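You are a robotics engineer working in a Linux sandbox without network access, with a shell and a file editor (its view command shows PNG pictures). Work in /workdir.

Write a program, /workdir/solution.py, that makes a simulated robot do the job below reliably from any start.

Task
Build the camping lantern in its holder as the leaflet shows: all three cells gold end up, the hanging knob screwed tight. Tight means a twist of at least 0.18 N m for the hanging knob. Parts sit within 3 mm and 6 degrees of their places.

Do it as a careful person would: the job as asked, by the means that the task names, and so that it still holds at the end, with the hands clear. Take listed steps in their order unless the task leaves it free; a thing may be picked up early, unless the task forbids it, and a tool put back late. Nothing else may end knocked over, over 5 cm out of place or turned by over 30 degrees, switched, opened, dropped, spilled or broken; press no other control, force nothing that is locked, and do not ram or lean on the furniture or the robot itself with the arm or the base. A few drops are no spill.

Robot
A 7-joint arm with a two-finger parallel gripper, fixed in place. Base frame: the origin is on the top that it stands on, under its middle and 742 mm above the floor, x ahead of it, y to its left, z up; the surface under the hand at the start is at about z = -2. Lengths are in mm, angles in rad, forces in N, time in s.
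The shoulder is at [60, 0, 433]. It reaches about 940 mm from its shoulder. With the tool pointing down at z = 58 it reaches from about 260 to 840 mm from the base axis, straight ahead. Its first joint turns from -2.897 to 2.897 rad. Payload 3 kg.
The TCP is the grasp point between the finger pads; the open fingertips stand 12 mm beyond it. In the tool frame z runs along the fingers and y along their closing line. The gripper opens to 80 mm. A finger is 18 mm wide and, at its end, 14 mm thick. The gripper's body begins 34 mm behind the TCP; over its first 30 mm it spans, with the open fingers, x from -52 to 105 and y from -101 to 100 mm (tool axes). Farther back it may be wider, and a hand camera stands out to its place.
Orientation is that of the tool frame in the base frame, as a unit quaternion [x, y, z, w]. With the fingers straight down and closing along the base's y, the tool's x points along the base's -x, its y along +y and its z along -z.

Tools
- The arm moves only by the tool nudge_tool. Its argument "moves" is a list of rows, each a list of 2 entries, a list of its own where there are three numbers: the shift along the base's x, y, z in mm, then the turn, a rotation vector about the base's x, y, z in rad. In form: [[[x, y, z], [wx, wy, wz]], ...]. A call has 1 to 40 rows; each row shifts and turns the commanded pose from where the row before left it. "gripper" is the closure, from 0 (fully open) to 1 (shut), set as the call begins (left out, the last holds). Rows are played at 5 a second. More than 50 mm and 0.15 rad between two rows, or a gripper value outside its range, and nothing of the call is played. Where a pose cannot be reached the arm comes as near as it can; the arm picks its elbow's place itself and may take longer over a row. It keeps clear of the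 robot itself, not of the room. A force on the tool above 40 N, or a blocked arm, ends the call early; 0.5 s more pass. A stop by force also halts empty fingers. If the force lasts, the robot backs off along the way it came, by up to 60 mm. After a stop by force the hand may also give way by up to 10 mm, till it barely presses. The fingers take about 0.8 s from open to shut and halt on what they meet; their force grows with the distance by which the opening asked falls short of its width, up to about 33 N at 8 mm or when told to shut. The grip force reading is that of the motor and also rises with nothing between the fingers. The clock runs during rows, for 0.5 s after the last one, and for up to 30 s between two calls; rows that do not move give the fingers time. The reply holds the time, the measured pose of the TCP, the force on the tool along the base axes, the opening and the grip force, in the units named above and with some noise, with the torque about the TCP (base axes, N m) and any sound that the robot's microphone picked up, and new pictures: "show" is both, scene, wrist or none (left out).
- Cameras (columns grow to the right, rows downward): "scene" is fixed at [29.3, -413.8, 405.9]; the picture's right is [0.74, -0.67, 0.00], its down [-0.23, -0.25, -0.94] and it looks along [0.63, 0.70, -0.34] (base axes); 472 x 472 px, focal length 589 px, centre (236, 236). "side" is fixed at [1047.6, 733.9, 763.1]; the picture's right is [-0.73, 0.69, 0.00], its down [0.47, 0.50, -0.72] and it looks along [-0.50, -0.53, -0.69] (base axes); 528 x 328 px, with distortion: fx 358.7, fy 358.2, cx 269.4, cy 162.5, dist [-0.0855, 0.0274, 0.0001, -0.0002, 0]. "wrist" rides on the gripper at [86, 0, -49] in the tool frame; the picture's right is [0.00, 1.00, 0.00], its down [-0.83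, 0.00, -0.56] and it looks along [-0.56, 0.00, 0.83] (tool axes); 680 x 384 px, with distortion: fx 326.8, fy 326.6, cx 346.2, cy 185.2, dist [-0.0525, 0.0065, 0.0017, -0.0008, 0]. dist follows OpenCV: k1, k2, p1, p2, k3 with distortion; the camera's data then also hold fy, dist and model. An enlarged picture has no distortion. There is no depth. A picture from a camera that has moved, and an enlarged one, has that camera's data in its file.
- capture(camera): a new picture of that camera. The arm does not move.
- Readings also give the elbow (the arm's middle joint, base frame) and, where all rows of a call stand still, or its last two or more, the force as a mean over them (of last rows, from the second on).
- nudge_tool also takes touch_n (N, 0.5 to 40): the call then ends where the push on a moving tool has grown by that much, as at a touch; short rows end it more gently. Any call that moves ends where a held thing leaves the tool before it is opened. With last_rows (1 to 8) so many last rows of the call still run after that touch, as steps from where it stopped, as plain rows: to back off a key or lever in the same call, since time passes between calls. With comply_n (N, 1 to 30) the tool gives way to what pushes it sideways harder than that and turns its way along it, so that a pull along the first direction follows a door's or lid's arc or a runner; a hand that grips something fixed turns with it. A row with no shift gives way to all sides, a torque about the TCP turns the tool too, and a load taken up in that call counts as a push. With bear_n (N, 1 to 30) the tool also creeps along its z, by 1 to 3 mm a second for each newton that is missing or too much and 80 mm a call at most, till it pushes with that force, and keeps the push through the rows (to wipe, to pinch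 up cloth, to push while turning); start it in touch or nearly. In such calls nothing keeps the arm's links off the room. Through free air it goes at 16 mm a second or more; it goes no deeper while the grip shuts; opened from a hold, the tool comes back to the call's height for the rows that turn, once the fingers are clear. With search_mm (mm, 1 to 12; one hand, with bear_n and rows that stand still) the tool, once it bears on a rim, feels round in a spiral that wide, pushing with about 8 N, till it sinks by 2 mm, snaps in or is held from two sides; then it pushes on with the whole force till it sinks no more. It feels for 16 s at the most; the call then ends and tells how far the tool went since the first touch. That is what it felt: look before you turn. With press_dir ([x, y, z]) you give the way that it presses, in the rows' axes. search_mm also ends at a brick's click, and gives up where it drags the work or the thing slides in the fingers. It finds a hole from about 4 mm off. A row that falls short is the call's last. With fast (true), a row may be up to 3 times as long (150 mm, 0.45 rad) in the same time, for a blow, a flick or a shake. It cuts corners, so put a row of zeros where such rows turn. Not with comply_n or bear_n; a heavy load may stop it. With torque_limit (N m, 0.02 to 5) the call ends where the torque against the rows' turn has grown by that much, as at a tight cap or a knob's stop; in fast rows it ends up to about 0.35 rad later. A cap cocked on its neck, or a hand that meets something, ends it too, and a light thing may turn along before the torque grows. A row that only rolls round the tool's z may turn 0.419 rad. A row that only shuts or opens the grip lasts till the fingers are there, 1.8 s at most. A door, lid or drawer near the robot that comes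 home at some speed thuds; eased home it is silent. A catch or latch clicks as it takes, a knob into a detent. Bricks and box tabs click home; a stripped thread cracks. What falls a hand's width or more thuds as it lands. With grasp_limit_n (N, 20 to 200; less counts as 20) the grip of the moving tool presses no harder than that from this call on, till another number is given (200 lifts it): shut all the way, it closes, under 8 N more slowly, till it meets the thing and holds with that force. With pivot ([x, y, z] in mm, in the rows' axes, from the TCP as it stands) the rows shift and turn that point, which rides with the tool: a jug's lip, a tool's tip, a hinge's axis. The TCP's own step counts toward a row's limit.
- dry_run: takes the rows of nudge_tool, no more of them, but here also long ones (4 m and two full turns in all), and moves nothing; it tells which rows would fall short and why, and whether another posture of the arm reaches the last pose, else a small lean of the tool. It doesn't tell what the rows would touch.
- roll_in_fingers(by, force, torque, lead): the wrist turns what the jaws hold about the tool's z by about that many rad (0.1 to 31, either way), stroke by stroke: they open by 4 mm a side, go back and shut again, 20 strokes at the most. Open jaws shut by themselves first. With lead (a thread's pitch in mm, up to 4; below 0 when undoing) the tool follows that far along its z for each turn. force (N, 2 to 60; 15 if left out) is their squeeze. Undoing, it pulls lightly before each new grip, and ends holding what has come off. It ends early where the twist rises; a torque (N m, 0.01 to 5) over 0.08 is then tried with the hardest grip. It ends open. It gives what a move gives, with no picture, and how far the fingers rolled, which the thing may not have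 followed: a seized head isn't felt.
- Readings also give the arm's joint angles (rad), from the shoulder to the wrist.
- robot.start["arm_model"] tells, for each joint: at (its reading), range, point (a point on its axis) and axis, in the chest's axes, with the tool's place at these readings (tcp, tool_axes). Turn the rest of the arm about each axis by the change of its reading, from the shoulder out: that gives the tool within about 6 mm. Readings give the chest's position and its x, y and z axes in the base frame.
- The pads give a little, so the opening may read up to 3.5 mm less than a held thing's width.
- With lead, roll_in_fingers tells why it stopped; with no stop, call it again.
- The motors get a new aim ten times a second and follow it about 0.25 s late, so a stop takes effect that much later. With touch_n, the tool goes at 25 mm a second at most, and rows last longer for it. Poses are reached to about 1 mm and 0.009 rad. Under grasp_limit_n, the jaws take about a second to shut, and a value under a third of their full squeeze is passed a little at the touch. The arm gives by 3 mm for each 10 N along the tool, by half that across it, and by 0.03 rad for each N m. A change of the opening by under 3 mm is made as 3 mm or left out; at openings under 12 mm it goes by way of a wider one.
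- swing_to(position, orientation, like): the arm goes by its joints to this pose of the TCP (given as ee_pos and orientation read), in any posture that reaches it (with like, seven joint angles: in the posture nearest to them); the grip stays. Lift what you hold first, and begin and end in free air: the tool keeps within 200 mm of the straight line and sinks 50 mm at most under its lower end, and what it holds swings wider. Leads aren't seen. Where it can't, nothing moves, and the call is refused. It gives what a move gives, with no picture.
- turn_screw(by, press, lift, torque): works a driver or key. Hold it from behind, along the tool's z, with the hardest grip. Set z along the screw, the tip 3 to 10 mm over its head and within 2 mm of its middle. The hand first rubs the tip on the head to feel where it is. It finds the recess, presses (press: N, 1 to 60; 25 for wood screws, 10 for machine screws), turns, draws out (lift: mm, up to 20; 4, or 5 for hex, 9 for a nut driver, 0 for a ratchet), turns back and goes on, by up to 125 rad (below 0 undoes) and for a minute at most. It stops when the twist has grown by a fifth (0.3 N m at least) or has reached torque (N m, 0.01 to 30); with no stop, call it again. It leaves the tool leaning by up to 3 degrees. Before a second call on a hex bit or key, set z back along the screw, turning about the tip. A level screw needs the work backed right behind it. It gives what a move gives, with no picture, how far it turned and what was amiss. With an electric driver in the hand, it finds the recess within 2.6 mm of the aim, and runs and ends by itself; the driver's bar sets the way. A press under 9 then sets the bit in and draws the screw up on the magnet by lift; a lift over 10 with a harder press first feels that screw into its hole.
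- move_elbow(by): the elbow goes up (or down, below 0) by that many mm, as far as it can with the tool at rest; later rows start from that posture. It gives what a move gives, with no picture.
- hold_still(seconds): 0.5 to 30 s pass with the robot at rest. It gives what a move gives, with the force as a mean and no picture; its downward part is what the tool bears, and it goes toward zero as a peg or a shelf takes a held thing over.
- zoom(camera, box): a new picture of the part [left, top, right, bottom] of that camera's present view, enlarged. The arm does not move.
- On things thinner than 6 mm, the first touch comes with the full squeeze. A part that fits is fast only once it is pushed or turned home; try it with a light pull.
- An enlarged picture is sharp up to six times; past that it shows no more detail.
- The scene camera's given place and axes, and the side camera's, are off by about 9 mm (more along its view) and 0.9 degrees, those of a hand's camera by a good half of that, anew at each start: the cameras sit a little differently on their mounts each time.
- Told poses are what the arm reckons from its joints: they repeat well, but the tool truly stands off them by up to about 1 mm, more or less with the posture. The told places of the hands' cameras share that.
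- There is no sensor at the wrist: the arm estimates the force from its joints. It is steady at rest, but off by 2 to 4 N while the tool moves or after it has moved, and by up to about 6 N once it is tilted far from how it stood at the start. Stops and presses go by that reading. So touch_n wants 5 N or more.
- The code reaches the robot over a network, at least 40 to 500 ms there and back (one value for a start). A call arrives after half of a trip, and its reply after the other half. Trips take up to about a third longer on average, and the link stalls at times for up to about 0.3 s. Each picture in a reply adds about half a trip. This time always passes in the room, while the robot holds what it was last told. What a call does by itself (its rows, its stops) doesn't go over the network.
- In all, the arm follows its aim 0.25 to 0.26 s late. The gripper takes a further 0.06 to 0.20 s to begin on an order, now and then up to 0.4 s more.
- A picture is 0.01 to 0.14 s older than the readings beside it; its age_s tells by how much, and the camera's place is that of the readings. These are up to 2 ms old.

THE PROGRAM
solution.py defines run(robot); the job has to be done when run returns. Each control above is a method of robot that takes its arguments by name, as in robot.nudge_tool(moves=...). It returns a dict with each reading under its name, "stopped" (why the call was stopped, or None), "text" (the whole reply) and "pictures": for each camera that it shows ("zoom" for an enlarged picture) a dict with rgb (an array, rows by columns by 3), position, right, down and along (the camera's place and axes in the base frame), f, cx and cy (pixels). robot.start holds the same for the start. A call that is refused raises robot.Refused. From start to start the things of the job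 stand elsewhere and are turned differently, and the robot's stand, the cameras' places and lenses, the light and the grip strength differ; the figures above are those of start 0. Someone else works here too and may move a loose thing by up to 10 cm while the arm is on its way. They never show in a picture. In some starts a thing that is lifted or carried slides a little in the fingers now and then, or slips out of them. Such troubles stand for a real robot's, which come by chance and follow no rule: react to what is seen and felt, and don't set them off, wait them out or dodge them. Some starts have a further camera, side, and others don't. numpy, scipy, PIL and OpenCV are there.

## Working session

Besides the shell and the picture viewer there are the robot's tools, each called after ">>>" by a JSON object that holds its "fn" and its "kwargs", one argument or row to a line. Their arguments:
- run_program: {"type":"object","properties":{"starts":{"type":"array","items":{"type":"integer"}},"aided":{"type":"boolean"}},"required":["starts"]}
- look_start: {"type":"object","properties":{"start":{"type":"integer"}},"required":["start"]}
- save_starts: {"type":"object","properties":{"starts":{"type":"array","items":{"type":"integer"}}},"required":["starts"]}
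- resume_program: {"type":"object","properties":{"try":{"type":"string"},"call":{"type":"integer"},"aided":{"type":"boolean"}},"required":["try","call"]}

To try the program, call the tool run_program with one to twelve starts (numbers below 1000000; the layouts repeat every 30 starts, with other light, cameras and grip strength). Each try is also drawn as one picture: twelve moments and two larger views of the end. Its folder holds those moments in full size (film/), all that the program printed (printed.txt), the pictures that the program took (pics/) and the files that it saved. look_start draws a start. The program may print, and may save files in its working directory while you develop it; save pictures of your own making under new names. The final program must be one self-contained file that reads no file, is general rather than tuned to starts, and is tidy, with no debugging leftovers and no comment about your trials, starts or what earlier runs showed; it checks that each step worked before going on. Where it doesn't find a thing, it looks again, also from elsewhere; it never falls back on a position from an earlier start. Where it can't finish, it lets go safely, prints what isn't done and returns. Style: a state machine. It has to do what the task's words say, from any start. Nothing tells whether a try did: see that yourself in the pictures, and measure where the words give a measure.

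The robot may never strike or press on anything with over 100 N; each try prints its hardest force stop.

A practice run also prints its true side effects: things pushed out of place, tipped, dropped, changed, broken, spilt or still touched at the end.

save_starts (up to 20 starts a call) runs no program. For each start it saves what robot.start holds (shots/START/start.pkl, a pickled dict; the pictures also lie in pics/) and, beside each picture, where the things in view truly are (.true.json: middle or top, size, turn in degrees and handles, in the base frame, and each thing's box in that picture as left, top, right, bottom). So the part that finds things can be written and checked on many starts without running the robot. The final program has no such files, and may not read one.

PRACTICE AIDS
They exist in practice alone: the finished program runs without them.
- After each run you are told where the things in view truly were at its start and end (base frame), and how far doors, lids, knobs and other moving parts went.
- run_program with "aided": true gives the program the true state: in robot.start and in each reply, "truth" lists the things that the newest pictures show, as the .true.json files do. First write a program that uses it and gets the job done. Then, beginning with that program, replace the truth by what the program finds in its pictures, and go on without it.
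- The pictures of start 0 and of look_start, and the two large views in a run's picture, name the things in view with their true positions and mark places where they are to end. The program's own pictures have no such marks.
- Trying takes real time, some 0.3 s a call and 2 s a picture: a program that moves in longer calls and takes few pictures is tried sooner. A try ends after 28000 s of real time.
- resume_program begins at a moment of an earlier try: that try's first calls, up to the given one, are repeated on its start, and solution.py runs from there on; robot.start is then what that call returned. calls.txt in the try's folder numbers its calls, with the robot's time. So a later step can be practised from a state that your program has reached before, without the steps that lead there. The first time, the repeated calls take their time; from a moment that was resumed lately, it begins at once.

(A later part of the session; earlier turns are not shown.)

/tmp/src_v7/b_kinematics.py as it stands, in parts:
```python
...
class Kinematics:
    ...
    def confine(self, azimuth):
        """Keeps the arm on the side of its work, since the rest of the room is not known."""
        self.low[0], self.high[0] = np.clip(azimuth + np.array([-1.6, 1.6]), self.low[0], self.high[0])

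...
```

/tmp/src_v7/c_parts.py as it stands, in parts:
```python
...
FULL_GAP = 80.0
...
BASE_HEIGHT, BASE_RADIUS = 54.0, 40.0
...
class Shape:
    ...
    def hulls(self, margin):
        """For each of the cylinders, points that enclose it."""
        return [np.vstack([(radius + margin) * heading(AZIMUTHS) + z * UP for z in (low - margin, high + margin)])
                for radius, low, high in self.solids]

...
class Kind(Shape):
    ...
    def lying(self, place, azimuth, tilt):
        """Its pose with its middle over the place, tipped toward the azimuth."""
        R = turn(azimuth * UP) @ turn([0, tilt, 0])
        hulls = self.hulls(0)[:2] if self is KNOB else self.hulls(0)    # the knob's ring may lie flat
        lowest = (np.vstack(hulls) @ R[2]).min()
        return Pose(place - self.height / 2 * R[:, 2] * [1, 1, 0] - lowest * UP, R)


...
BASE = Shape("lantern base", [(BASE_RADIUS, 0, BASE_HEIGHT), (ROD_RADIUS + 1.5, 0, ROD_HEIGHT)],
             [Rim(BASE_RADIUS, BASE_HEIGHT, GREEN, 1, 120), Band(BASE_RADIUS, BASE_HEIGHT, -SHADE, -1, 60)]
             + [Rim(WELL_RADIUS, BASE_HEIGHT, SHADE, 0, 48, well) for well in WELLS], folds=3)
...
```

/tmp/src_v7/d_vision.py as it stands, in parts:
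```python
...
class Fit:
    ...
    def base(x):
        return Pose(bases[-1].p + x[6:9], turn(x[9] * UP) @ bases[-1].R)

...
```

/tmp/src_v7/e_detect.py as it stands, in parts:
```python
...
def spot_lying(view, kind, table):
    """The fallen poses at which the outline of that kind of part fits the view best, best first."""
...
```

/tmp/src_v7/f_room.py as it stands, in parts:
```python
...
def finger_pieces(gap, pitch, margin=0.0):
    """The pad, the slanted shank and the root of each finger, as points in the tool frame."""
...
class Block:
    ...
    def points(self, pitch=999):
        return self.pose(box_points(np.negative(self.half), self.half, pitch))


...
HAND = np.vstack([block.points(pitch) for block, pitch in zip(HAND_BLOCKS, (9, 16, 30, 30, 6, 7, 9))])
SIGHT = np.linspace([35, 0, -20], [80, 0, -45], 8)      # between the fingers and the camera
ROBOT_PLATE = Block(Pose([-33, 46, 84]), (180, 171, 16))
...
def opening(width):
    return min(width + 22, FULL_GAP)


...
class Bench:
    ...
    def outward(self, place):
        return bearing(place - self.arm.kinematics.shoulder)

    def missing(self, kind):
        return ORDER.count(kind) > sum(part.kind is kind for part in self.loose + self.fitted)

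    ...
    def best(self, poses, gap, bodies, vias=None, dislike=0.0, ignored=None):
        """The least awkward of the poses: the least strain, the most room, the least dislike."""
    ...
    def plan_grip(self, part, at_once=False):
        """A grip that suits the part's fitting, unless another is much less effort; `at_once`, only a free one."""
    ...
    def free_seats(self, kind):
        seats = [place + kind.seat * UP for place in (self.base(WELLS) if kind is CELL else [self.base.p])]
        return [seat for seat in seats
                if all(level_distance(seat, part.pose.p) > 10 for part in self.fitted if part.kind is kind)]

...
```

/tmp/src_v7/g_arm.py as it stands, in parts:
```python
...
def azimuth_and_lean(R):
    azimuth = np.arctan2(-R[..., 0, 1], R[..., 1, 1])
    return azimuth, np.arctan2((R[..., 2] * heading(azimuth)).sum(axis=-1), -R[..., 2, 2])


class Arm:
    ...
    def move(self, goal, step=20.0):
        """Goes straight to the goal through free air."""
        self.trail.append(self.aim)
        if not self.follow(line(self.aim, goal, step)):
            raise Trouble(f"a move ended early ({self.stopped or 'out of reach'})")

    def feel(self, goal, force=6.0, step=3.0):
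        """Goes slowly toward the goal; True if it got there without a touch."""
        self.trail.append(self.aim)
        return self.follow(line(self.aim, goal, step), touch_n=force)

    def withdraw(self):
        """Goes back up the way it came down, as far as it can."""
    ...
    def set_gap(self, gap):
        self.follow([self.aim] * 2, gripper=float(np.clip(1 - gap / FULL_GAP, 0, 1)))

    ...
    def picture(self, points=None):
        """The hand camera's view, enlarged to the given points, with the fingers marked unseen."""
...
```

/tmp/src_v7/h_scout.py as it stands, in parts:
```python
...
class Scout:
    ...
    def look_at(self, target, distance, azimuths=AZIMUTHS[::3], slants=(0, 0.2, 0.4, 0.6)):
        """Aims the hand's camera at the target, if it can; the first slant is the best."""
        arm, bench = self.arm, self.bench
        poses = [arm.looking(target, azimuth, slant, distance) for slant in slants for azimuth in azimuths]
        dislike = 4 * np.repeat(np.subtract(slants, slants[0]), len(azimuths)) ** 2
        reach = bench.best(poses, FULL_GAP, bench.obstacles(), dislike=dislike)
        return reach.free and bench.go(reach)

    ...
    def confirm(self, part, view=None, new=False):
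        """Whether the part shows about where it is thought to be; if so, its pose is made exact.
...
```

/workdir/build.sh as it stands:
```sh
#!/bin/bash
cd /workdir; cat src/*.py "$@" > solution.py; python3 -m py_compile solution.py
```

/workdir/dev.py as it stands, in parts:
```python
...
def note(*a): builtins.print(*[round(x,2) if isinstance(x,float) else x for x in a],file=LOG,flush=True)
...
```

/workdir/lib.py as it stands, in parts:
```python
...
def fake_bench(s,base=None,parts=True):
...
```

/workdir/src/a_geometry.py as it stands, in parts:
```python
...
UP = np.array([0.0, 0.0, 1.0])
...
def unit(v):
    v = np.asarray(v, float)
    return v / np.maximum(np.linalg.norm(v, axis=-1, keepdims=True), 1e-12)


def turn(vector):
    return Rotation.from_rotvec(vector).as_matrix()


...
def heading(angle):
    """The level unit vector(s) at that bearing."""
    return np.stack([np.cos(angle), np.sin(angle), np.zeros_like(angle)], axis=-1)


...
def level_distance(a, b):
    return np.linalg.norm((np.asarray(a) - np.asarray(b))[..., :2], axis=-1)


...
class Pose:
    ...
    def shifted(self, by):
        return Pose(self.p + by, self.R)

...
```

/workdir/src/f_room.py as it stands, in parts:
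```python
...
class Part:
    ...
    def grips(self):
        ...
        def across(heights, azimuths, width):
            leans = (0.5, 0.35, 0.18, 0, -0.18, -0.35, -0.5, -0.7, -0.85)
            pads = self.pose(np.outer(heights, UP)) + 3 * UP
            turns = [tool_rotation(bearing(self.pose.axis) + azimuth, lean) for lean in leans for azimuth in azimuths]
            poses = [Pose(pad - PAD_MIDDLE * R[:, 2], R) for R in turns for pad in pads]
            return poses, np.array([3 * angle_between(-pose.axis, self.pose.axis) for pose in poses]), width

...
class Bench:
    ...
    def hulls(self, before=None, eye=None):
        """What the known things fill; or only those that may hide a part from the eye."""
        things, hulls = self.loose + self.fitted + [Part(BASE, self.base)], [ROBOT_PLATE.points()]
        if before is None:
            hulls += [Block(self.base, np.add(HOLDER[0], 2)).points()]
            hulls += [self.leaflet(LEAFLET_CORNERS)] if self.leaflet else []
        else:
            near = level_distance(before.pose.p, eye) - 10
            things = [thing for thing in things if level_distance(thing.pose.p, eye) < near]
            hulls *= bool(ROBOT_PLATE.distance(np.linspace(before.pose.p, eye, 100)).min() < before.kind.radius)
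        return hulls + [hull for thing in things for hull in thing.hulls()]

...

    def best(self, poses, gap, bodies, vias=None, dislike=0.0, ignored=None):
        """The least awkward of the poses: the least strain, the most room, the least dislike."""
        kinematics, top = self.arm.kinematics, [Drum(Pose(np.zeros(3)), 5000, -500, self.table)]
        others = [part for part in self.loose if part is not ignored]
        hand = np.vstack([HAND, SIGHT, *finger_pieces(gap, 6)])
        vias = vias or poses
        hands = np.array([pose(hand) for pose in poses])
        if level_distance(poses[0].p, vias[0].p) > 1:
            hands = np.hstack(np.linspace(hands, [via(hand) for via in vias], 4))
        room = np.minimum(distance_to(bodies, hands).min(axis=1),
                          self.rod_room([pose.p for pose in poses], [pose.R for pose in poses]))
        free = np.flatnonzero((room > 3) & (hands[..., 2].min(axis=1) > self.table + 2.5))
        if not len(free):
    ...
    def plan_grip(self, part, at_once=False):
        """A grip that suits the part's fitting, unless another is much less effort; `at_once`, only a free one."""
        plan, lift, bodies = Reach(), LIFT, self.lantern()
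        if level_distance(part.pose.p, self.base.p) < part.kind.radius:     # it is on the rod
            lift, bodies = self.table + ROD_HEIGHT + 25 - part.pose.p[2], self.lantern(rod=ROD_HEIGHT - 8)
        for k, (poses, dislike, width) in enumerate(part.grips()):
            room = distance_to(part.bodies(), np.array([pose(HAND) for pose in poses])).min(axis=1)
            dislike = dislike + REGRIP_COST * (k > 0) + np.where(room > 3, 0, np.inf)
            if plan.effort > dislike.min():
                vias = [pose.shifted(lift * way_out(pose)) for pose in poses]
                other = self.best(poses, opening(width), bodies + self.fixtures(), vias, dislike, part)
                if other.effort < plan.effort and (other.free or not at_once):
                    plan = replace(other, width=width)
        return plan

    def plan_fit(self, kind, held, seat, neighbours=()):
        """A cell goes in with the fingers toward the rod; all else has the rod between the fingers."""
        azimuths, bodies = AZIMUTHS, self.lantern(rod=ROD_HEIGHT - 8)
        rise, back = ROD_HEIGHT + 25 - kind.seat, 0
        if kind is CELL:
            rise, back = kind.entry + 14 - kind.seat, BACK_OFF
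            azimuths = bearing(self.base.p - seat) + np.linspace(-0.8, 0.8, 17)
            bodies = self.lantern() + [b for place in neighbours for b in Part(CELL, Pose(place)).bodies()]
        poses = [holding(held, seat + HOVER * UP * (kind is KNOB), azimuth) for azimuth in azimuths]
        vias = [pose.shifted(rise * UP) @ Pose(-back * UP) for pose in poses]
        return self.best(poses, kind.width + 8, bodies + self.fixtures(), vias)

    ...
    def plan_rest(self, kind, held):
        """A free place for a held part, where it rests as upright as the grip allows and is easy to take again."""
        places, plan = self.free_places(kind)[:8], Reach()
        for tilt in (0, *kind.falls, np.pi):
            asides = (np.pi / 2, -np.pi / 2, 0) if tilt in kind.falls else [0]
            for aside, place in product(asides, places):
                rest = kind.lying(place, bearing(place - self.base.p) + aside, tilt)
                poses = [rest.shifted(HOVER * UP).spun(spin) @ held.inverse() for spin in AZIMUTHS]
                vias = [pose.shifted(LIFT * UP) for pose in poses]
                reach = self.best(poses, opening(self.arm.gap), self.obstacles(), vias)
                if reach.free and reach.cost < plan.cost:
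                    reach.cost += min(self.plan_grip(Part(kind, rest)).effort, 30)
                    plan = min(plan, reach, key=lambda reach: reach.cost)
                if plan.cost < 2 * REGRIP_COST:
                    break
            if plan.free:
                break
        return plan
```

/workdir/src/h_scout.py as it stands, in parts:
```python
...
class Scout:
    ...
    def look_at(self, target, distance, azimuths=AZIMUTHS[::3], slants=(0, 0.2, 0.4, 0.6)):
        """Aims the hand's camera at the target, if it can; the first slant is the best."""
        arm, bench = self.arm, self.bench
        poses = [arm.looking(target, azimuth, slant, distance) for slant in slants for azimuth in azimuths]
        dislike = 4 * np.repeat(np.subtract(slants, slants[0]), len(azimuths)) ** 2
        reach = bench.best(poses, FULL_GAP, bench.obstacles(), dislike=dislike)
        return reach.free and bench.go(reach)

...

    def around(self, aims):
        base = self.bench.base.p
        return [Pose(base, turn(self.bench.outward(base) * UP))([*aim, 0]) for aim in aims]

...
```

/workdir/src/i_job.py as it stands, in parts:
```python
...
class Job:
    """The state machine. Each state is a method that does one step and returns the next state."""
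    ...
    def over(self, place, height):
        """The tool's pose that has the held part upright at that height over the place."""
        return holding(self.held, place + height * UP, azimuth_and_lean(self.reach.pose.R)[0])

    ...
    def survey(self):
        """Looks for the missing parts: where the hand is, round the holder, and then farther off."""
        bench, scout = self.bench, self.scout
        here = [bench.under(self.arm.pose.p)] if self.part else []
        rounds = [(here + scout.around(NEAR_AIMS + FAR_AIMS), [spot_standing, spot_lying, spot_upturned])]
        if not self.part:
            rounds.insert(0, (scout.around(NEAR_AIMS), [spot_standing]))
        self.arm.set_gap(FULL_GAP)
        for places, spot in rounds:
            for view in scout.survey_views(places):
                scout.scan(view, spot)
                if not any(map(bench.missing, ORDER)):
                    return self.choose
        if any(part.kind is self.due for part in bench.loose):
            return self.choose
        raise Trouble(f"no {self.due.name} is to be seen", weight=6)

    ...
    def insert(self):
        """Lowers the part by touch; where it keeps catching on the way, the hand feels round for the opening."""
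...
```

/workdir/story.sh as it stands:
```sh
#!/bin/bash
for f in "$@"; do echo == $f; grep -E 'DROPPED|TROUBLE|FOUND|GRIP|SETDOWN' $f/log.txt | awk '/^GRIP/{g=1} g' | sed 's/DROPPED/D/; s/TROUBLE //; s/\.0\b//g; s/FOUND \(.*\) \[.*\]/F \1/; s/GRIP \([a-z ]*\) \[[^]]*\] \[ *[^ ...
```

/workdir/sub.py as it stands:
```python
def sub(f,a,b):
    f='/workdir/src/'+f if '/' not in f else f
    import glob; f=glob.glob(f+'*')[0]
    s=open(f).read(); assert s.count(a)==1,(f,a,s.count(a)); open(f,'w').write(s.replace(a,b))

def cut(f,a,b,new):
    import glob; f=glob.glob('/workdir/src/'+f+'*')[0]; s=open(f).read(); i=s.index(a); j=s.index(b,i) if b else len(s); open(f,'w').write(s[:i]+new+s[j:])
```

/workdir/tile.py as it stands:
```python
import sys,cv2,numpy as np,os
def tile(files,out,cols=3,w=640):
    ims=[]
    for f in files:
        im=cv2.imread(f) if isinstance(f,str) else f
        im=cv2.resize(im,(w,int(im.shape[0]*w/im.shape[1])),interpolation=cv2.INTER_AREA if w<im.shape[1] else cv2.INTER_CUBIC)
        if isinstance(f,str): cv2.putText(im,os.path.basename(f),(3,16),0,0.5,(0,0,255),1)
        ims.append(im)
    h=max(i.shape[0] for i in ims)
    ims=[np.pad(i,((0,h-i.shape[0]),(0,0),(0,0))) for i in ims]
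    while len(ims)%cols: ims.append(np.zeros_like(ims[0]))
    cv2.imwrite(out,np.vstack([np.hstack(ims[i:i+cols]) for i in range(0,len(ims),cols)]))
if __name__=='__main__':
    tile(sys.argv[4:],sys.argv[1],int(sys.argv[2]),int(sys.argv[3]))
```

```bash
cd /workdir; ls runs/038_start119/pics | wc -l; ls runs/038_start119/pics | grep png | tail -12 | tr '\n' ' '; ls runs/038_start110 2>/dev/null; F=$(ls runs/038_start119/pics/*zoom.png | tail -12); python3 tile.py /tmp/o.jpg 4 330 $F; cat dev_drop2.py
```

```text
252
613_zoom.png 618_zoom.png 621_zoom.png 627_zoom.png 630_zoom.png 633_zoom.png 637_zoom.png 643_zoom.png 649_zoom.png 656_zoom.png 660_zoom.png 666_zoom.png 

# ---- dev: recovery tests. 'over': let each part go over the lantern; 'topple': tip deck, hood, knob over again and again
_insert=Job.insert; _carry=Job.carry; _init=Job.__init__; _attempt=Job.attempt; DROPPED=set(); COUNT={}
def init(job,robot):
    _init(job,robot); seed=int(abs(robot.start['ee_pos'][0])*10+abs(robot.start['ee_pos'][1])*10); job.rng=np.random.default_rng(seed+SALT); job.mode=MODES[seed%len(MODES)]
    builtins.print('mode',job.mode)
    if job.mode=='topple': ORDER[:]=[DECK,KNOB,CELL,CELL,CELL,DIFFUSER,GLOBE,HOOD]
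def keep(job,what,views): SHOWN.append(dict(name=what,n=STATE['n'],kind=job.part.kind.name,seat=job.seat,views=[pack(v) for v in views],truth=STATE.get('last')))
def tell(job,p):
    T=[t for t in STATE.get('last') or [] if job.part.kind.name in t['name']]
    note('DROPPED',job.part.kind.name,STATE['n'],[np.round(t['centre']-p-job.part.kind.height/2*UP).tolist() for t in T])
def insert(job):
    k=len(job.bench.fitted); arm=job.arm; r=job.rng; kind=job.part.kind
    if job.mode!='over' or k in DROPPED or (kind is CELL and k!=2): return _insert(job)
    DROPPED.add(k); a=arm.aim; b=job.over(job.seat,kind.entry-kind.seat+14)
    arm.move(Pose(a.p+(b.p-a.p)*r.choice([0,r.uniform(),1]),a.R),10)
    arm.set_gap(job.width+12); arm.withdraw(); arm.set_gap(job.width-SQUEEZE)
    job.recover()
    job.scout.look_at(job.seat+kind.height*UP,260,slants=(.6,.5,.4)); keep(job,'over',[arm.picture(),arm.picture(np.vstack(Part(BASE,job.bench.base).hulls(35)))]); tell(job,job.seat)
    return job.verify
def following(job):
    ORDER.append(ORDER.pop(0)); job.troubles=job.steps=0
def carry(job):
    kind=job.part.kind; arm=job.arm; r=job.rng
    if job.mode!='topple': return _carry(job)
    if angle_between(job.held.axis,-UP)>.25: return job.set_down
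    COUNT[kind]=COUNT.get(kind,0)+1; job.troubles=job.steps=0
    if COUNT[kind]>2: following(job); return job.set_down
    B=job.bench; a=B.plan_rest(kind,job.held).via; a=a.shifted(r.uniform(0,.5)*(B.base.p-a.p)*[1,1,0]); lean=r.uniform(-.7,.7)*(1 if kind is KNOB else .5)
    job.reach=B.best([Pose(a.p+20*UP,tool_rotation(az,lean)) for az in AZIMUTHS],80,B.obstacles()); job.approach()
    arm.set_gap(job.width+20); job.held=None; arm.set_gap(80)
    p=np.array([*a.p[:2],job.bench.table])
    if job.scout.look_at(p,490): keep(job,'drop',[arm.picture(p+130*heading(AZIMUTHS)),arm.picture()][::-1]); tell(job,p)
    return job.survey
def attempt(job,state):
    nxt=_attempt(job,state)
    if job.mode=='topple':
        if job.troubles>5 and ORDER[0] is not CELL: following(job)
        if ORDER[0] is CELL and nxt not in (job.recover,job.set_down): return None
    return nxt
Job.insert=insert; Job.carry=carry; Job.__init__=init; Job.attempt=attempt
def print(*a): note('PRINT',*a)
```

View /tmp/o.jpg

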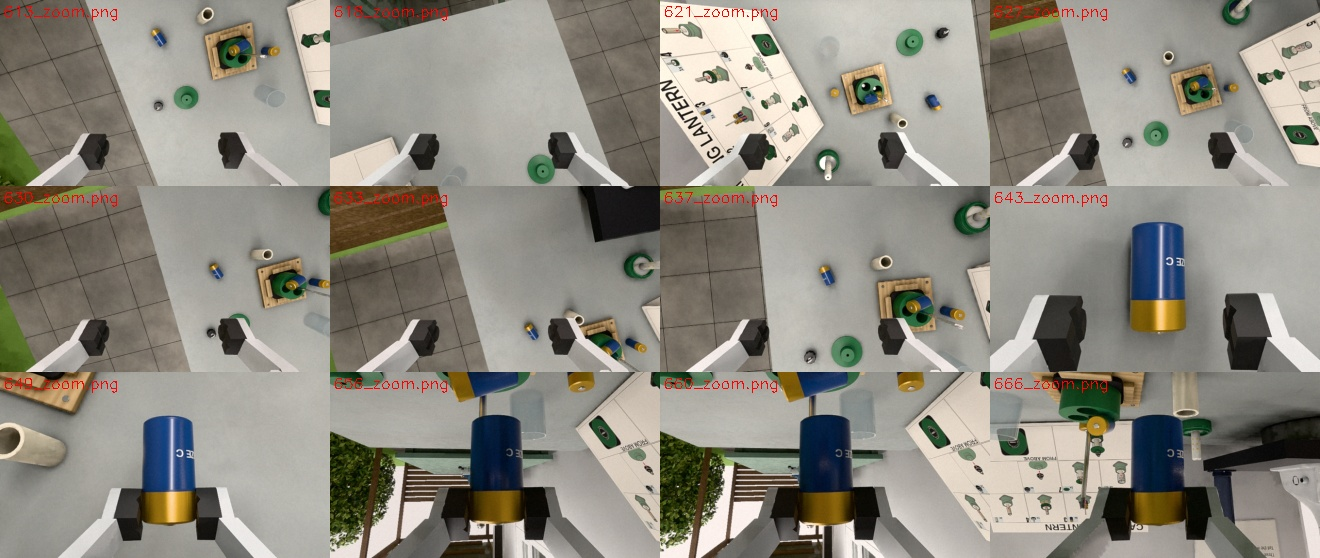

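View /workdir/runs/038_start119/film.png

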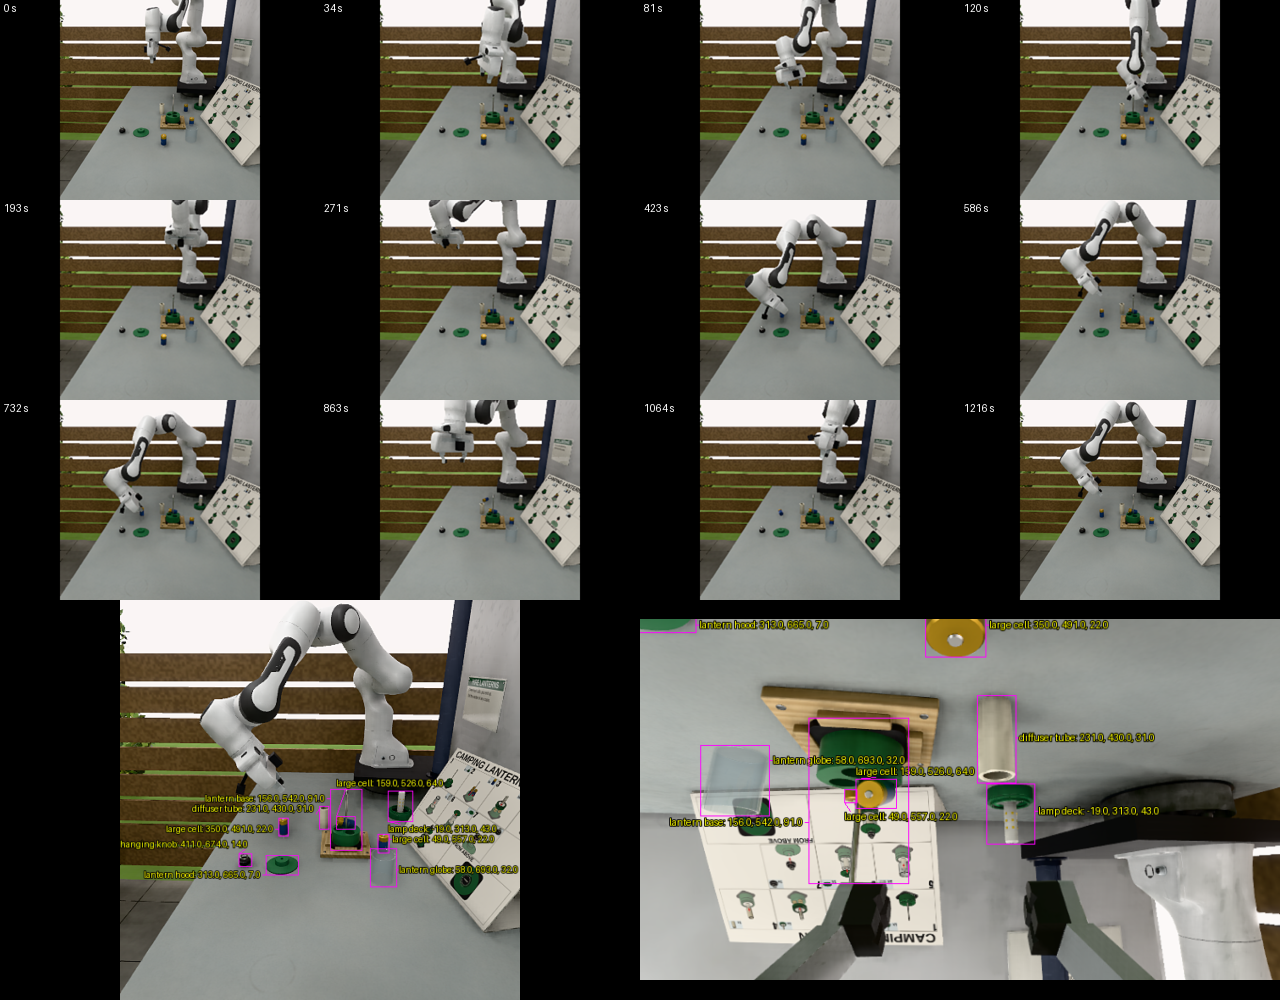

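```bash
cd /workdir; python3 - <<'EOF'
from sub import *
sub('f_','leans = (0.5, 0.35,','leans = (0.7, 0.5, 0.35,')
sub('f_','''        things, hulls = self.loose + self.fitted + [Part(BASE, self.base)], [ROBOT_PLATE.points()]
        if before is None:
''','''        things, hulls = self.loose + self.fitted + [Part(BASE, self.base)], [ROBOT_PLATE.points()]
        floor = self.table if before is None else np.vstack(before.hulls(0))[:, 2].min()
        if before is None:
''')
sub('f_','''        return hulls + [hull for thing in things for hull in thing.hulls()]''','''        return hulls + [hull for thing in things for hull in thing.hulls() if hull[:, 2].max() > floor + 4]''')
sub('h_','''    def around(self, aims):''','''    def scan_base(self):
        """Looks for a missing cell on top of the base: lying there, or standing on the rim of a well."""
        bench, top = self.bench, self.bench.base.p + BASE_HEIGHT * UP
        for slants in ((0, 0.2), (0.5, 0.4)):
            if bench.missing(CELL) and self.look_at(top, 280, slants=slants):
                poses = spot_lying(self.arm.picture(), CELL, top[2])
                poses += [Pose([*seat[:2], top[2]]) for seat in bench.free_seats(CELL)]
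                for part in (Part(CELL, pose) for pose in poses):
                    if level_distance(part.middle, top) < BASE_RADIUS and self.confirm(part, None, True):
                        note('FOUND', 'on base', part.pose.p, part.tilt)
                        bench.loose.append(part)
                        break

    def around(self, aims):''')
sub('i_','''                    return self.choose
        if any(part.kind is self.due''','''                    return self.choose
        scout.scan_base()
        if any(part.kind is self.due''')
EOF
cat > dev_perch.py <<'EOF'


# ---- dev: lay each cell on top of the base, then let the program recover
_carry=Job.carry; _init=Job.__init__; _attempt=Job.attempt; _survey=Job.survey; DROPPED=set()
def init(job,robot):
    _init(job,robot); job.rng=np.random.default_rng(int(abs(robot.start['ee_pos'][0])*10+abs(robot.start['ee_pos'][1])*10)+SALT)
def carry(job):
    nxt=_carry(job); k=len(job.bench.fitted); arm=job.arm; r=job.rng; B=job.bench
    if k in DROPPED or nxt!=job.insert: return nxt
    DROPPED.add(k); out=unit((job.seat-B.base.p)*[1,1,0]); side=np.cross(UP,out)
    b=job.over(job.seat,34+r.uniform(3,14)).shifted(r.uniform(1,7)*out+r.uniform(-6,6)*side*(k==0))
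    arm.feel(job.over(job.seat,48),8,4); arm.feel(b,8,3)
    c=(b@job.held)(24*UP); T=Pose(c,turn(r.uniform(-.3,.3)*out))@Pose(-c)
    arm.feel((T@b).shifted(3*UP),8,2)
    arm.set_gap(job.width+30); job.held=None; arm.move(arm.aim.shifted(40*UP)); arm.trail=[job.reach.via.shifted(50*UP)]; arm.withdraw(); arm.set_gap(80)
    job.scout.look_at(job.seat+48*UP,260,slants=(.6,.5,.4)); v=arm.picture(np.vstack(Part(BASE,B.base).hulls(35)[0])); cv2.imwrite('d%d.jpg'%k,v.rgb[:,:,::-1].astype(np.uint8))
    note('DROPPED',STATE['n'],[np.round(t['centre']-B.base.p).tolist() for t in STATE.get('last') or [] if 'cell' in t['name']])
    return job.verify
def survey(job):
    if job.part:
        job.scout.scan_base()
        if not job.bench.missing(CELL): return job.choose
    return _survey(job)
def attempt(job,state):
    nxt=_attempt(job,state)
    lost=state.__name__=='survey' and job.bench.missing(CELL)
    return None if lost or len(job.bench.fitted)==3 else nxt
Job.carry=carry; Job.__init__=init; Job.attempt=attempt; Job.survey=survey
def print(*a): note('PRINT',*a)
EOF
cat > /tmp/t.py <<'EOF'
import sys; sys.path.insert(0,'/workdir')
from lib import *
for s in (119,3,9,15):
  B=fake_bench(s,parts=False)
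  if B is None: continue
  K=B.arm.kinematics; K.confine(B.outward(B.base.p)); o=[]
  for a in np.arange(6)*1.05:
   for d,r in ((np.pi/2,16),(-np.pi/2,16),(0.7,25),(0,28)):
    part=Part(CELL,CELL.lying(B.base.p+54*UP+r*heading(a),a+d,np.pi/2)); g=B.plan_grip(part)
    o.append('%.0f/%.1f/%.0f'%(g.cost,azimuth_and_lean(g.pose.R)[1],g.width) if g.cost<99 else '--')
  print(s,' '.join(o))
EOF
python3 /tmp/t.py; echo "SALT=0" > dev_x.py; ./build.sh dev.py dev_perch.py dev_x.py
```

```text
119 4/-0.9/26 6/-0.7/26 2/-0.9/26 1/-0.9/26 4/-0.9/26 4/-0.9/26 2/-0.9/26 1/-0.9/26 5/-0.9/26 4/-0.9/26 2/-0.9/26 1/-0.9/26 8/-0.7/26 4/-0.9/26 2/-0.9/26 1/-0.9/26 4/-0.9/26 4/-0.9/26 3/-0.9/26 2/-0.9/26 4/-0.9/26 5/-0.9/26 2/-0.9/26 2/-0.9/26
3 4/-0.9/26 6/-0.7/26 2/-0.9/26 1/-0.9/26 4/-0.9/26 4/-0.9/26 2/-0.9/26 1/-0.9/26 6/-0.9/26 4/-0.9/26 3/-0.7/26 1/-0.9/26 7/-0.7/26 4/-0.9/26 3/-0.9/26 4/-0.7/26 4/-0.9/26 5/-0.9/26 6/-0.9/26 2/-0.9/26 4/-0.9/26 5/-0.9/26 2/-0.9/26 2/-0.9/26
9 4/-0.9/26 6/-0.9/26 2/-0.9/26 1/-0.9/26 4/-0.9/26 4/-0.9/26 2/-0.9/26 1/-0.9/26 5/-0.9/26 4/-0.9/26 2/-0.9/26 1/-0.9/26 6/-0.9/26 4/-0.9/26 2/-0.9/26 1/-0.9/26 4/-0.9/26 4/-0.9/26 3/-0.9/26 3/-0.9/26 4/-0.9/26 5/-0.9/26 2/-0.9/26 1/-0.9/26
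15 5/-0.7/26 5/-0.9/26 2/-0.9/26 1/-0.9/26 4/-0.9/26 4/-0.9/26 6/-0.9/26 3/-0.7/26 5/-0.9/26 4/-0.9/26 2/-0.9/26 1/-0.9/26 6/-0.9/26 5/-0.9/26 3/-0.9/26 1/-0.9/26 4/-0.9/26 4/-0.9/26 3/-0.9/26 4/-0.9/26 4/-0.9/26 5/-0.9/26 2/-0.9/26 1/-0.9/26
```

```bash
cd /workdir; python3 - <<'EOF'
from sub import *
sub('f_','def best(self, poses, gap, bodies,','def best(self, poses, gaps, bodies,')
sub('f_','hand = np.vstack([HAND, SIGHT, *finger_pieces(gap, 6)])','hand = np.vstack([HAND, SIGHT] + [piece for gap in gaps for piece in finger_pieces(gap, 6)])')
sub('f_','self.best(poses, opening(width), bodies','self.best(poses, [opening(width), width], bodies')
sub('f_','self.best(poses, kind.width + 8, bodies','self.best(poses, [kind.width + 8], bodies')
sub('f_','self.best(poses, opening(self.arm.gap), self','self.best(poses, [opening(self.arm.gap)], self')
sub('h_','bench.best(poses, FULL_GAP, bench','bench.best(poses, [FULL_GAP], bench')
EOF
grep -n "\.best(" src/*.py; python3 /tmp/t.py | head -2; ./build.sh dev.py dev_perch.py dev_x.py
```

```text
src/f_room.py:337:                other = self.best(poses, [opening(width), width], bodies + self.fixtures(), vias, dislike, part)
src/f_room.py:352:        return self.best(poses, [kind.width + 8], bodies + self.fixtures(), vias)
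src/f_room.py:384:                reach = self.best(poses, [opening(self.arm.gap)], self.obstacles(), vias)
src/h_scout.py:24:        reach = bench.best(poses, [FULL_GAP], bench.obstacles(), dislike=dislike)
119 4/-0.9/26 7/-0.9/26 2/-0.9/26 1/-0.9/26 4/-0.9/26 4/-0.9/26 2/-0.9/26 1/-0.9/26 5/-0.9/26 4/-0.9/26 2/-0.9/26 1/-0.9/26 8/-0.7/26 4/-0.9/26 2/-0.9/26 2/-0.9/26 4/-0.9/26 4/-0.9/26 3/-0.9/26 3/-0.9/26 4/-0.9/26 5/-0.9/26 2/-0.9/26 2/-0.9/26
3 4/-0.9/26 7/-0.7/26 2/-0.9/26 1/-0.9/26 4/-0.9/26 4/-0.9/26 2/-0.9/26 1/-0.9/26 6/-0.9/26 4/-0.9/26 4/-0.7/26 1/-0.9/26 7/-0.7/26 4/-0.9/26 3/-0.9/26 4/-0.7/26 4/-0.9/26 5/-0.9/26 6/-0.9/26 2/-0.9/26 4/-0.9/26 5/-0.9/26 2/-0.9/26 2/-0.9/26
```

>>> {"fn": "run_program", "kwargs": {
  "starts": [29,3,19,25,2,28],
  "aided": true
}}

```text
start 29: the program ran to its end; ended at 279 s after 208 calls; force stops 0; side effects: none; picture: runs/039_start29/film.png
truly, at the start (base frame, mm): large cell middle [186.0, 745.0, 18.0], turned 87.0 degrees; large cell middle [78.0, 377.0, 18.0], turned -75.0 degrees; large cell middle [49.0, 557.0, 18.0], turned -77.0 degrees; lamp deck middle [-19.0, 313.0, 39.0], turned 124.0 degrees; diffuser tube middle [231.0, 430.0, 27.0], turned 7.0 degrees; lantern globe middle [58.0, 693.0, 28.0], turned 25.0 degrees; lantern hood middle [313.0, 665.0, 3.0], turned -131.0 degrees; hanging knob middle [411.0, 674.0, 10.0], turned -153.0 degrees; lantern base middle [156.0, 542.0, 87.0], turned 95.0 degrees
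truly, at the end (base frame, mm): large cell middle [186.0, 745.0, 18.0], turned 87.0 degrees; large cell middle [156.0, 519.0, 65.0], turned 171.0 degrees; large cell middle [49.0, 557.0, 18.0], turned -77.0 degrees; lamp deck middle [-19.0, 313.0, 39.0], turned 124.0 degrees; diffuser tube middle [231.0, 430.0, 27.0], turned 7.0 degrees; lantern globe middle [58.0, 693.0, 28.0], turned 25.0 degrees; lantern hood middle [313.0, 665.0, 3.0], turned -131.0 degrees; hanging knob middle [411.0, 674.0, 10.0], turned -153.0 degrees; lantern base middle [156.0, 542.0, 87.0], turned 95.0 degrees; lantern leaflet middle [-163.0, 619.0, 126.0], turned 107.0 degrees

start 3: the program ran to its end; ended at 700 s after 470 calls; force stops 0; side effects: none; picture: runs/039_start3/film.png
truly, at the start (base frame, mm): large cell middle [213.0, 532.0, 25.0], turned -5.0 degrees; large cell middle [123.0, 324.0, 25.0], turned 30.0 degrees; large cell middle [28.0, 431.0, 25.0], turned -59.0 degrees; lamp deck middle [-150.0, 330.0, 45.0], turned 175.0 degrees; diffuser tube middle [243.0, 641.0, 33.0], turned -21.0 degrees; lantern globe middle [3.0, 333.0, 35.0], turned 148.0 degrees; lantern hood middle [-17.0, 705.0, 10.0], turned -160.0 degrees; hanging knob middle [218.0, 796.0, 17.0], turned -14.0 degrees; lantern base middle [74.0, 545.0, 93.0], turned 88.0 degrees; lantern leaflet middle [-198.0, 631.0, 132.0], turned 87.0 degrees
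truly, at the end (base frame, mm): large cell middle [65.0, 564.0, 45.0], turned 100.0 degrees; large cell middle [90.0, 553.0, 70.0], turned -171.0 degrees; large cell middle [63.0, 527.0, 45.0], turned -156.0 degrees; lamp deck middle [-150.0, 330.0, 45.0], turned 175.0 degrees; diffuser tube middle [243.0, 641.0, 33.0], turned -21.0 degrees; lantern globe middle [-47.0, 345.0, 35.0], turned 152.0 degrees; lantern hood middle [-17.0, 705.0, 10.0], turned -160.0 degrees; hanging knob middle [218.0, 796.0, 17.0], turned -14.0 degrees; lantern base middle [74.0, 545.0, 93.0], turned 87.0 degrees; lantern leaflet middle [-198.0, 631.0, 132.0], turned 87.0 degrees

start 19: the program ran to its end; ended at 495 s after 333 calls; force stops 0; side effects: none; picture: runs/039_start19/film.png
truly, at the start (base frame, mm): large cell middle [379.0, 188.0, 25.0], turned -34.0 degrees; large cell middle [275.0, 285.0, 25.0], turned 168.0 degrees; large cell middle [246.0, 384.0, 25.0], turned 36.0 degrees; lamp deck middle [318.0, 70.0, 45.0], turned -51.0 degrees; diffuser tube middle [695.0, 356.0, 33.0], turned -19.0 degrees; lantern globe middle [476.0, 466.0, 35.0], turned -24.0 degrees; lantern hood middle [622.0, 148.0, 10.0], turned -134.0 degrees; hanging knob middle [465.0, 150.0, 17.0], turned -172.0 degrees; lantern base middle [441.0, 283.0, 93.0], turned 2.0 degrees; lantern leaflet middle [450.0, 621.0, 132.0], turned 0.0 degrees
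truly, at the end (base frame, mm): large cell middle [431.0, 268.0, 70.0], turned -57.0 degrees; large cell middle [422.0, 293.0, 45.0], turned 158.0 degrees; large cell middle [276.0, 283.0, 13.0], turned 138.0 degrees; lamp deck middle [318.0, 70.0, 45.0], turned -51.0 degrees; diffuser tube middle [695.0, 356.0, 33.0], turned -19.0 degrees; lantern globe middle [476.0, 466.0, 35.0], turned -24.0 degrees; lantern hood middle [622.0, 148.0, 10.0], turned -134.0 degrees; hanging knob middle [465.0, 150.0, 17.0], turned -172.0 degrees; lantern base middle [441.0, 284.0, 93.0], turned 1.0 degrees; lantern leaflet middle [450.0, 621.0, 132.0], turned 0.0 degrees

start 25: the program ran to its end; ended at 350 s after 247 calls; force stops 0; side effects: none; picture: runs/039_start25/film.png
truly, at the start (base frame, mm): large cell middle [665.0, 34.0, 19.0], turned -72.0 degrees; large cell middle [320.0, 190.0, 19.0], turned 9.0 degrees; large cell middle [323.0, 84.0, 19.0], turned 125.0 degrees; lamp deck middle [542.0, 231.0, 39.0], turned -109.0 degrees; diffuser tube middle [635.0, 287.0, 27.0], turned 1.0 degrees; lantern globe middle [544.0, -81.0, 29.0], turned 166.0 degrees; lantern hood middle [798.0, 153.0, 4.0], turned -103.0 degrees; hanging knob middle [620.0, -42.0, 11.0], turned 90.0 degrees; lantern leaflet middle [434.0, 462.0, 126.0], turned 3.0 degrees; lantern base middle [451.0, 113.0, 87.0], turned 3.0 degrees
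truly, at the end (base frame, mm): large cell middle [433.0, 129.0, 65.0], turned 110.0 degrees; large cell middle [320.0, 190.0, 19.0], turned 9.0 degrees; large cell middle [323.0, 84.0, 19.0], turned 125.0 degrees; lamp deck middle [542.0, 231.0, 39.0], turned -109.0 degrees; diffuser tube middle [635.0, 287.0, 27.0], turned 1.0 degrees; lantern globe middle [544.0, -81.0, 29.0], turned 166.0 degrees; lantern hood middle [798.0, 153.0, 4.0], turned -103.0 degrees; hanging knob middle [620.0, -42.0, 11.0], turned 90.0 degrees; lantern base middle [451.0, 113.0, 87.0], turned 3.0 degrees; lantern leaflet middle [434.0, 462.0, 126.0], turned 3.0 degrees

start 2: the program ran to its end; ended at 583 s after 354 calls; force stops 0; side effects: none; picture: runs/039_start2/film.png
truly, at the start (base frame, mm): large cell middle [196.0, 682.0, 21.0], turned 105.0 degrees; large cell middle [339.0, 747.0, 21.0], turned 67.0 degrees; large cell middle [248.0, 652.0, 21.0], turned -103.0 degrees; lamp deck middle [161.0, 835.0, 41.0], turned 91.0 degrees; diffuser tube middle [127.0, 698.0, 29.0], turned 27.0 degrees; lantern globe middle [245.0, 457.0, 31.0], turned 172.0 degrees; lantern hood middle [73.0, 366.0, 6.0], turned -154.0 degrees; hanging knob middle [-32.0, 509.0, 13.0], turned -145.0 degrees; lantern base middle [116.0, 537.0, 89.0], turned -130.0 degrees; lantern leaflet middle [420.0, 406.0, 128.0], turned -128.0 degrees
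truly, at the end (base frame, mm): large cell middle [196.0, 682.0, 21.0], turned 105.0 degrees; large cell middle [339.0, 747.0, 21.0], turned 67.0 degrees; large cell middle [113.0, 516.0, 73.0], turned -126.0 degrees; lamp deck middle [161.0, 835.0, 41.0], turned 91.0 degrees; diffuser tube middle [127.0, 698.0, 29.0], turned 27.0 degrees; lantern globe middle [245.0, 457.0, 31.0], turned 172.0 degrees; lantern hood middle [73.0, 366.0, 6.0], turned -154.0 degrees; hanging knob middle [-32.0, 509.0, 13.0], turned -145.0 degrees; lantern base middle [116.0, 537.0, 89.0], turned -130.0 degrees; lantern leaflet middle [420.0, 406.0, 128.0], turned -128.0 degrees

start 28: the program ran to its end; ended at 951 s after 588 calls; force stops 0; side effects: none; picture: runs/039_start28/film.png
truly, at the start (base frame, mm): large cell middle [408.0, 506.0, 21.0], turned 78.0 degrees; large cell middle [667.0, 459.0, 21.0], turned 156.0 degrees; large cell middle [566.0, 479.0, 21.0], turned -11.0 degrees; lamp deck middle [500.0, 551.0, 41.0], turned -64.0 degrees; diffuser tube middle [327.0, 296.0, 29.0], turned 106.0 degrees; lantern globe middle [417.0, 139.0, 31.0], turned 172.0 degrees; lantern hood middle [617.0, 291.0, 6.0], turned 162.0 degrees; hanging knob middle [231.0, 273.0, 13.0], turned -165.0 degrees; lantern base middle [480.0, 369.0, 89.0], turned -131.0 degrees; lantern leaflet middle [724.0, 135.0, 129.0], turned -131.0 degrees
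truly, at the end (base frame, mm): large cell middle [498.0, 371.0, 67.0], turned 5.0 degrees; large cell middle [464.0, 383.0, 41.0], turned -36.0 degrees; large cell middle [476.0, 348.0, 41.0], turned -48.0 degrees; lamp deck middle [501.0, 553.0, 41.0], turned -65.0 degrees; diffuser tube middle [327.0, 296.0, 29.0], turned 106.0 degrees; lantern globe middle [417.0, 139.0, 31.0], turned 172.0 degrees; lantern hood middle [617.0, 291.0, 6.0], turned 162.0 degrees; hanging knob middle [231.0, 273.0, 13.0], turned -165.0 degrees; lantern base middle [480.0, 369.0, 89.0], turned -131.0 degrees; lantern leaflet middle [724.0, 135.0, 129.0], turned -131.0 degrees
```

```bash
cd /workdir; python3 tile.py /tmp/o.jpg 6 220 runs/039_*/d?.jpg; ls runs/039_*/d?.jpg | tr '\n' ' '; grep -E "DROPPED|FOUND on" runs/039_*/log.txt | cut -c10-150; ./story.sh runs/039_start28 runs/039_start2 | cut -c1-900
```

```text
runs/039_start19/d0.jpg runs/039_start19/d1.jpg runs/039_start2/d0.jpg runs/039_start25/d0.jpg runs/039_start28/d0.jpg runs/039_start28/d1.jpg runs/039_start28/d2.jpg runs/039_start29/d0.jpg runs/039_start3/d0.jpg runs/039_start3/d1.jpg runs/039_start3/d2.jpg start19/log.txt:DROPPED 101 [[-62.0, -95.0, 26.0], [-173.0, 2.0, 26.0], [-151.0, -12.0, 14.0]]
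start19/log.txt:DROPPED 231 [[-10.0, -15.0, 71.0], [-19.0, 10.0, 46.0], [-165.0, 0.0, 14.0]]
start2/log.txt:DROPPED 99 [[81.0, 146.0, 26.0], [224.0, 211.0, 26.0], [-2.0, -20.0, 78.0]]
start2/log.txt:FOUND on base [113.24 520.39  49.34] 0.0
start2/log.txt:FOUND on base [113.16 520.33  49.34] 0.0
start2/log.txt:FOUND on base [113.03 520.39  49.34] 0.0
start2/log.txt:FOUND on base [113.22 520.37  49.34] 0.0
start2/log.txt:FOUND on base [113.15 520.45  49.34] 0.0
start2/log.txt:FOUND on base [113.11 520.49  49.34] 0.0
start2/log.txt:FOUND on base [113.17 520.37  49.34] 0.0
start2/log.txt:FOUND on base [113.32 520.35  49.34] 0.0
start2/log.txt:FOUND on base [113.17 520.53  49.34] 0.0
start2/log.txt:FOUND on base [113.07 520.26  49.34] 0.0
start2/log.txt:FOUND on base [113.16 520.42  49.34] 0.0
start25/log.txt:DROPPED 137 [[-18.0, 16.0, 72.0], [-131.0, 77.0, 26.0], [-128.0, -29.0, 26.0]]
start28/log.txt:DROPPED 104 [[-72.0, 137.0, 25.0], [-26.0, 7.0, 67.0], [86.0, 110.0, 25.0]]
start28/log.txt:FOUND on base [474.39 388.93  52.02] 1.3
start28/log.txt:DROPPED 332 [[-24.0, 0.0, 67.0], [-24.0, 135.0, 13.0], [-3.0, -21.0, 45.0]]
start28/log.txt:FOUND on base [469.81 389.66  63.15] 1.57
start28/log.txt:DROPPED 489 [[18.0, 2.0, 71.0], [-16.0, 14.0, 45.0], [-4.0, -21.0, 45.0]]
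start29/log.txt:DROPPED 100 [[30.0, 204.0, 26.0], [-0.0, -22.0, 73.0], [-107.0, 16.0, 26.0]]
start3/log.txt:DROPPED 154 [[-18.0, -8.0, 66.0], [-39.0, -214.0, 13.0], [-46.0, -114.0, 25.0]]
start3/log.txt:FOUND on base [ 70.66 517.15  57.87] 1.33
start3/log.txt:FOUND on base [ 70.62 516.94  57.73] 1.33
start3/log.txt:FOUND on base [ 70.57 516.92  58.02] 1.33
start3/log.txt:DROPPED 319 [[-9.0, 19.0, 45.0], [-39.0, -214.0, 13.0], [-11.0, -18.0, 45.0]]
start3/log.txt:DROPPED 381 [[-9.0, 19.0, 45.0], [16.0, 8.0, 70.0], [-11.0, -18.0, 45.0]]
== runs/039_start28
G cell 0.7 |D 104 [[-72, 137, 25], [-26, 7, 67], [86, 110, 2|cell is not in its place|F on base 1.3|G cell 0.7 |G cell -0.75|S|G cell 0.7 |a swing ended early (held thing left tool; comma|F cell 1.57|G cell 0.7|D 332 [[-24, 0, 67], [-24, 135, 13], [-3, -21, 4|cell is not in its place|F on base 1.57|G cell -0.5 |S|G cell -0.72|G cell 0.25|S|G cell 0.7 |cell is no longer where it was|F cell 0|G cell 0.7 |D 489 [[18, 2, 71], [-16, 14, 45], [-4, -21, 45]|cell is not in its place|no cell is to be seen
== runs/039_start2
G cell 0.7 |D 99 [[81, 146, 26], [224, 211, 26], [-2, -20, 7|cell is not in its place|F on base 0|G cell 0.7 |cell is no longer where it was|F on base 0|G cell 0.7 |cell is no longer where it was|F on base 0|G cell 0.7 |cell is no longer where it was|F on base 0|G cell 0.7 |cell is no longer where it was|F on base 0|G cell 0.7 |cell is no longer where it was|F on base 0|G cell 0.7 |cell is no longer where it was|F on base 0|G cell 0.7 |cell is no longer where it was|F on base 0|G cell 0.7 |cell is no longer where it was|F on base 0|G cell 0.7 |cell is no longer where it was|F on base 0|G cell 0.7 |cell is no longer where it was|F on base 0|G cell 0.7 |cell is no longer where it was
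```

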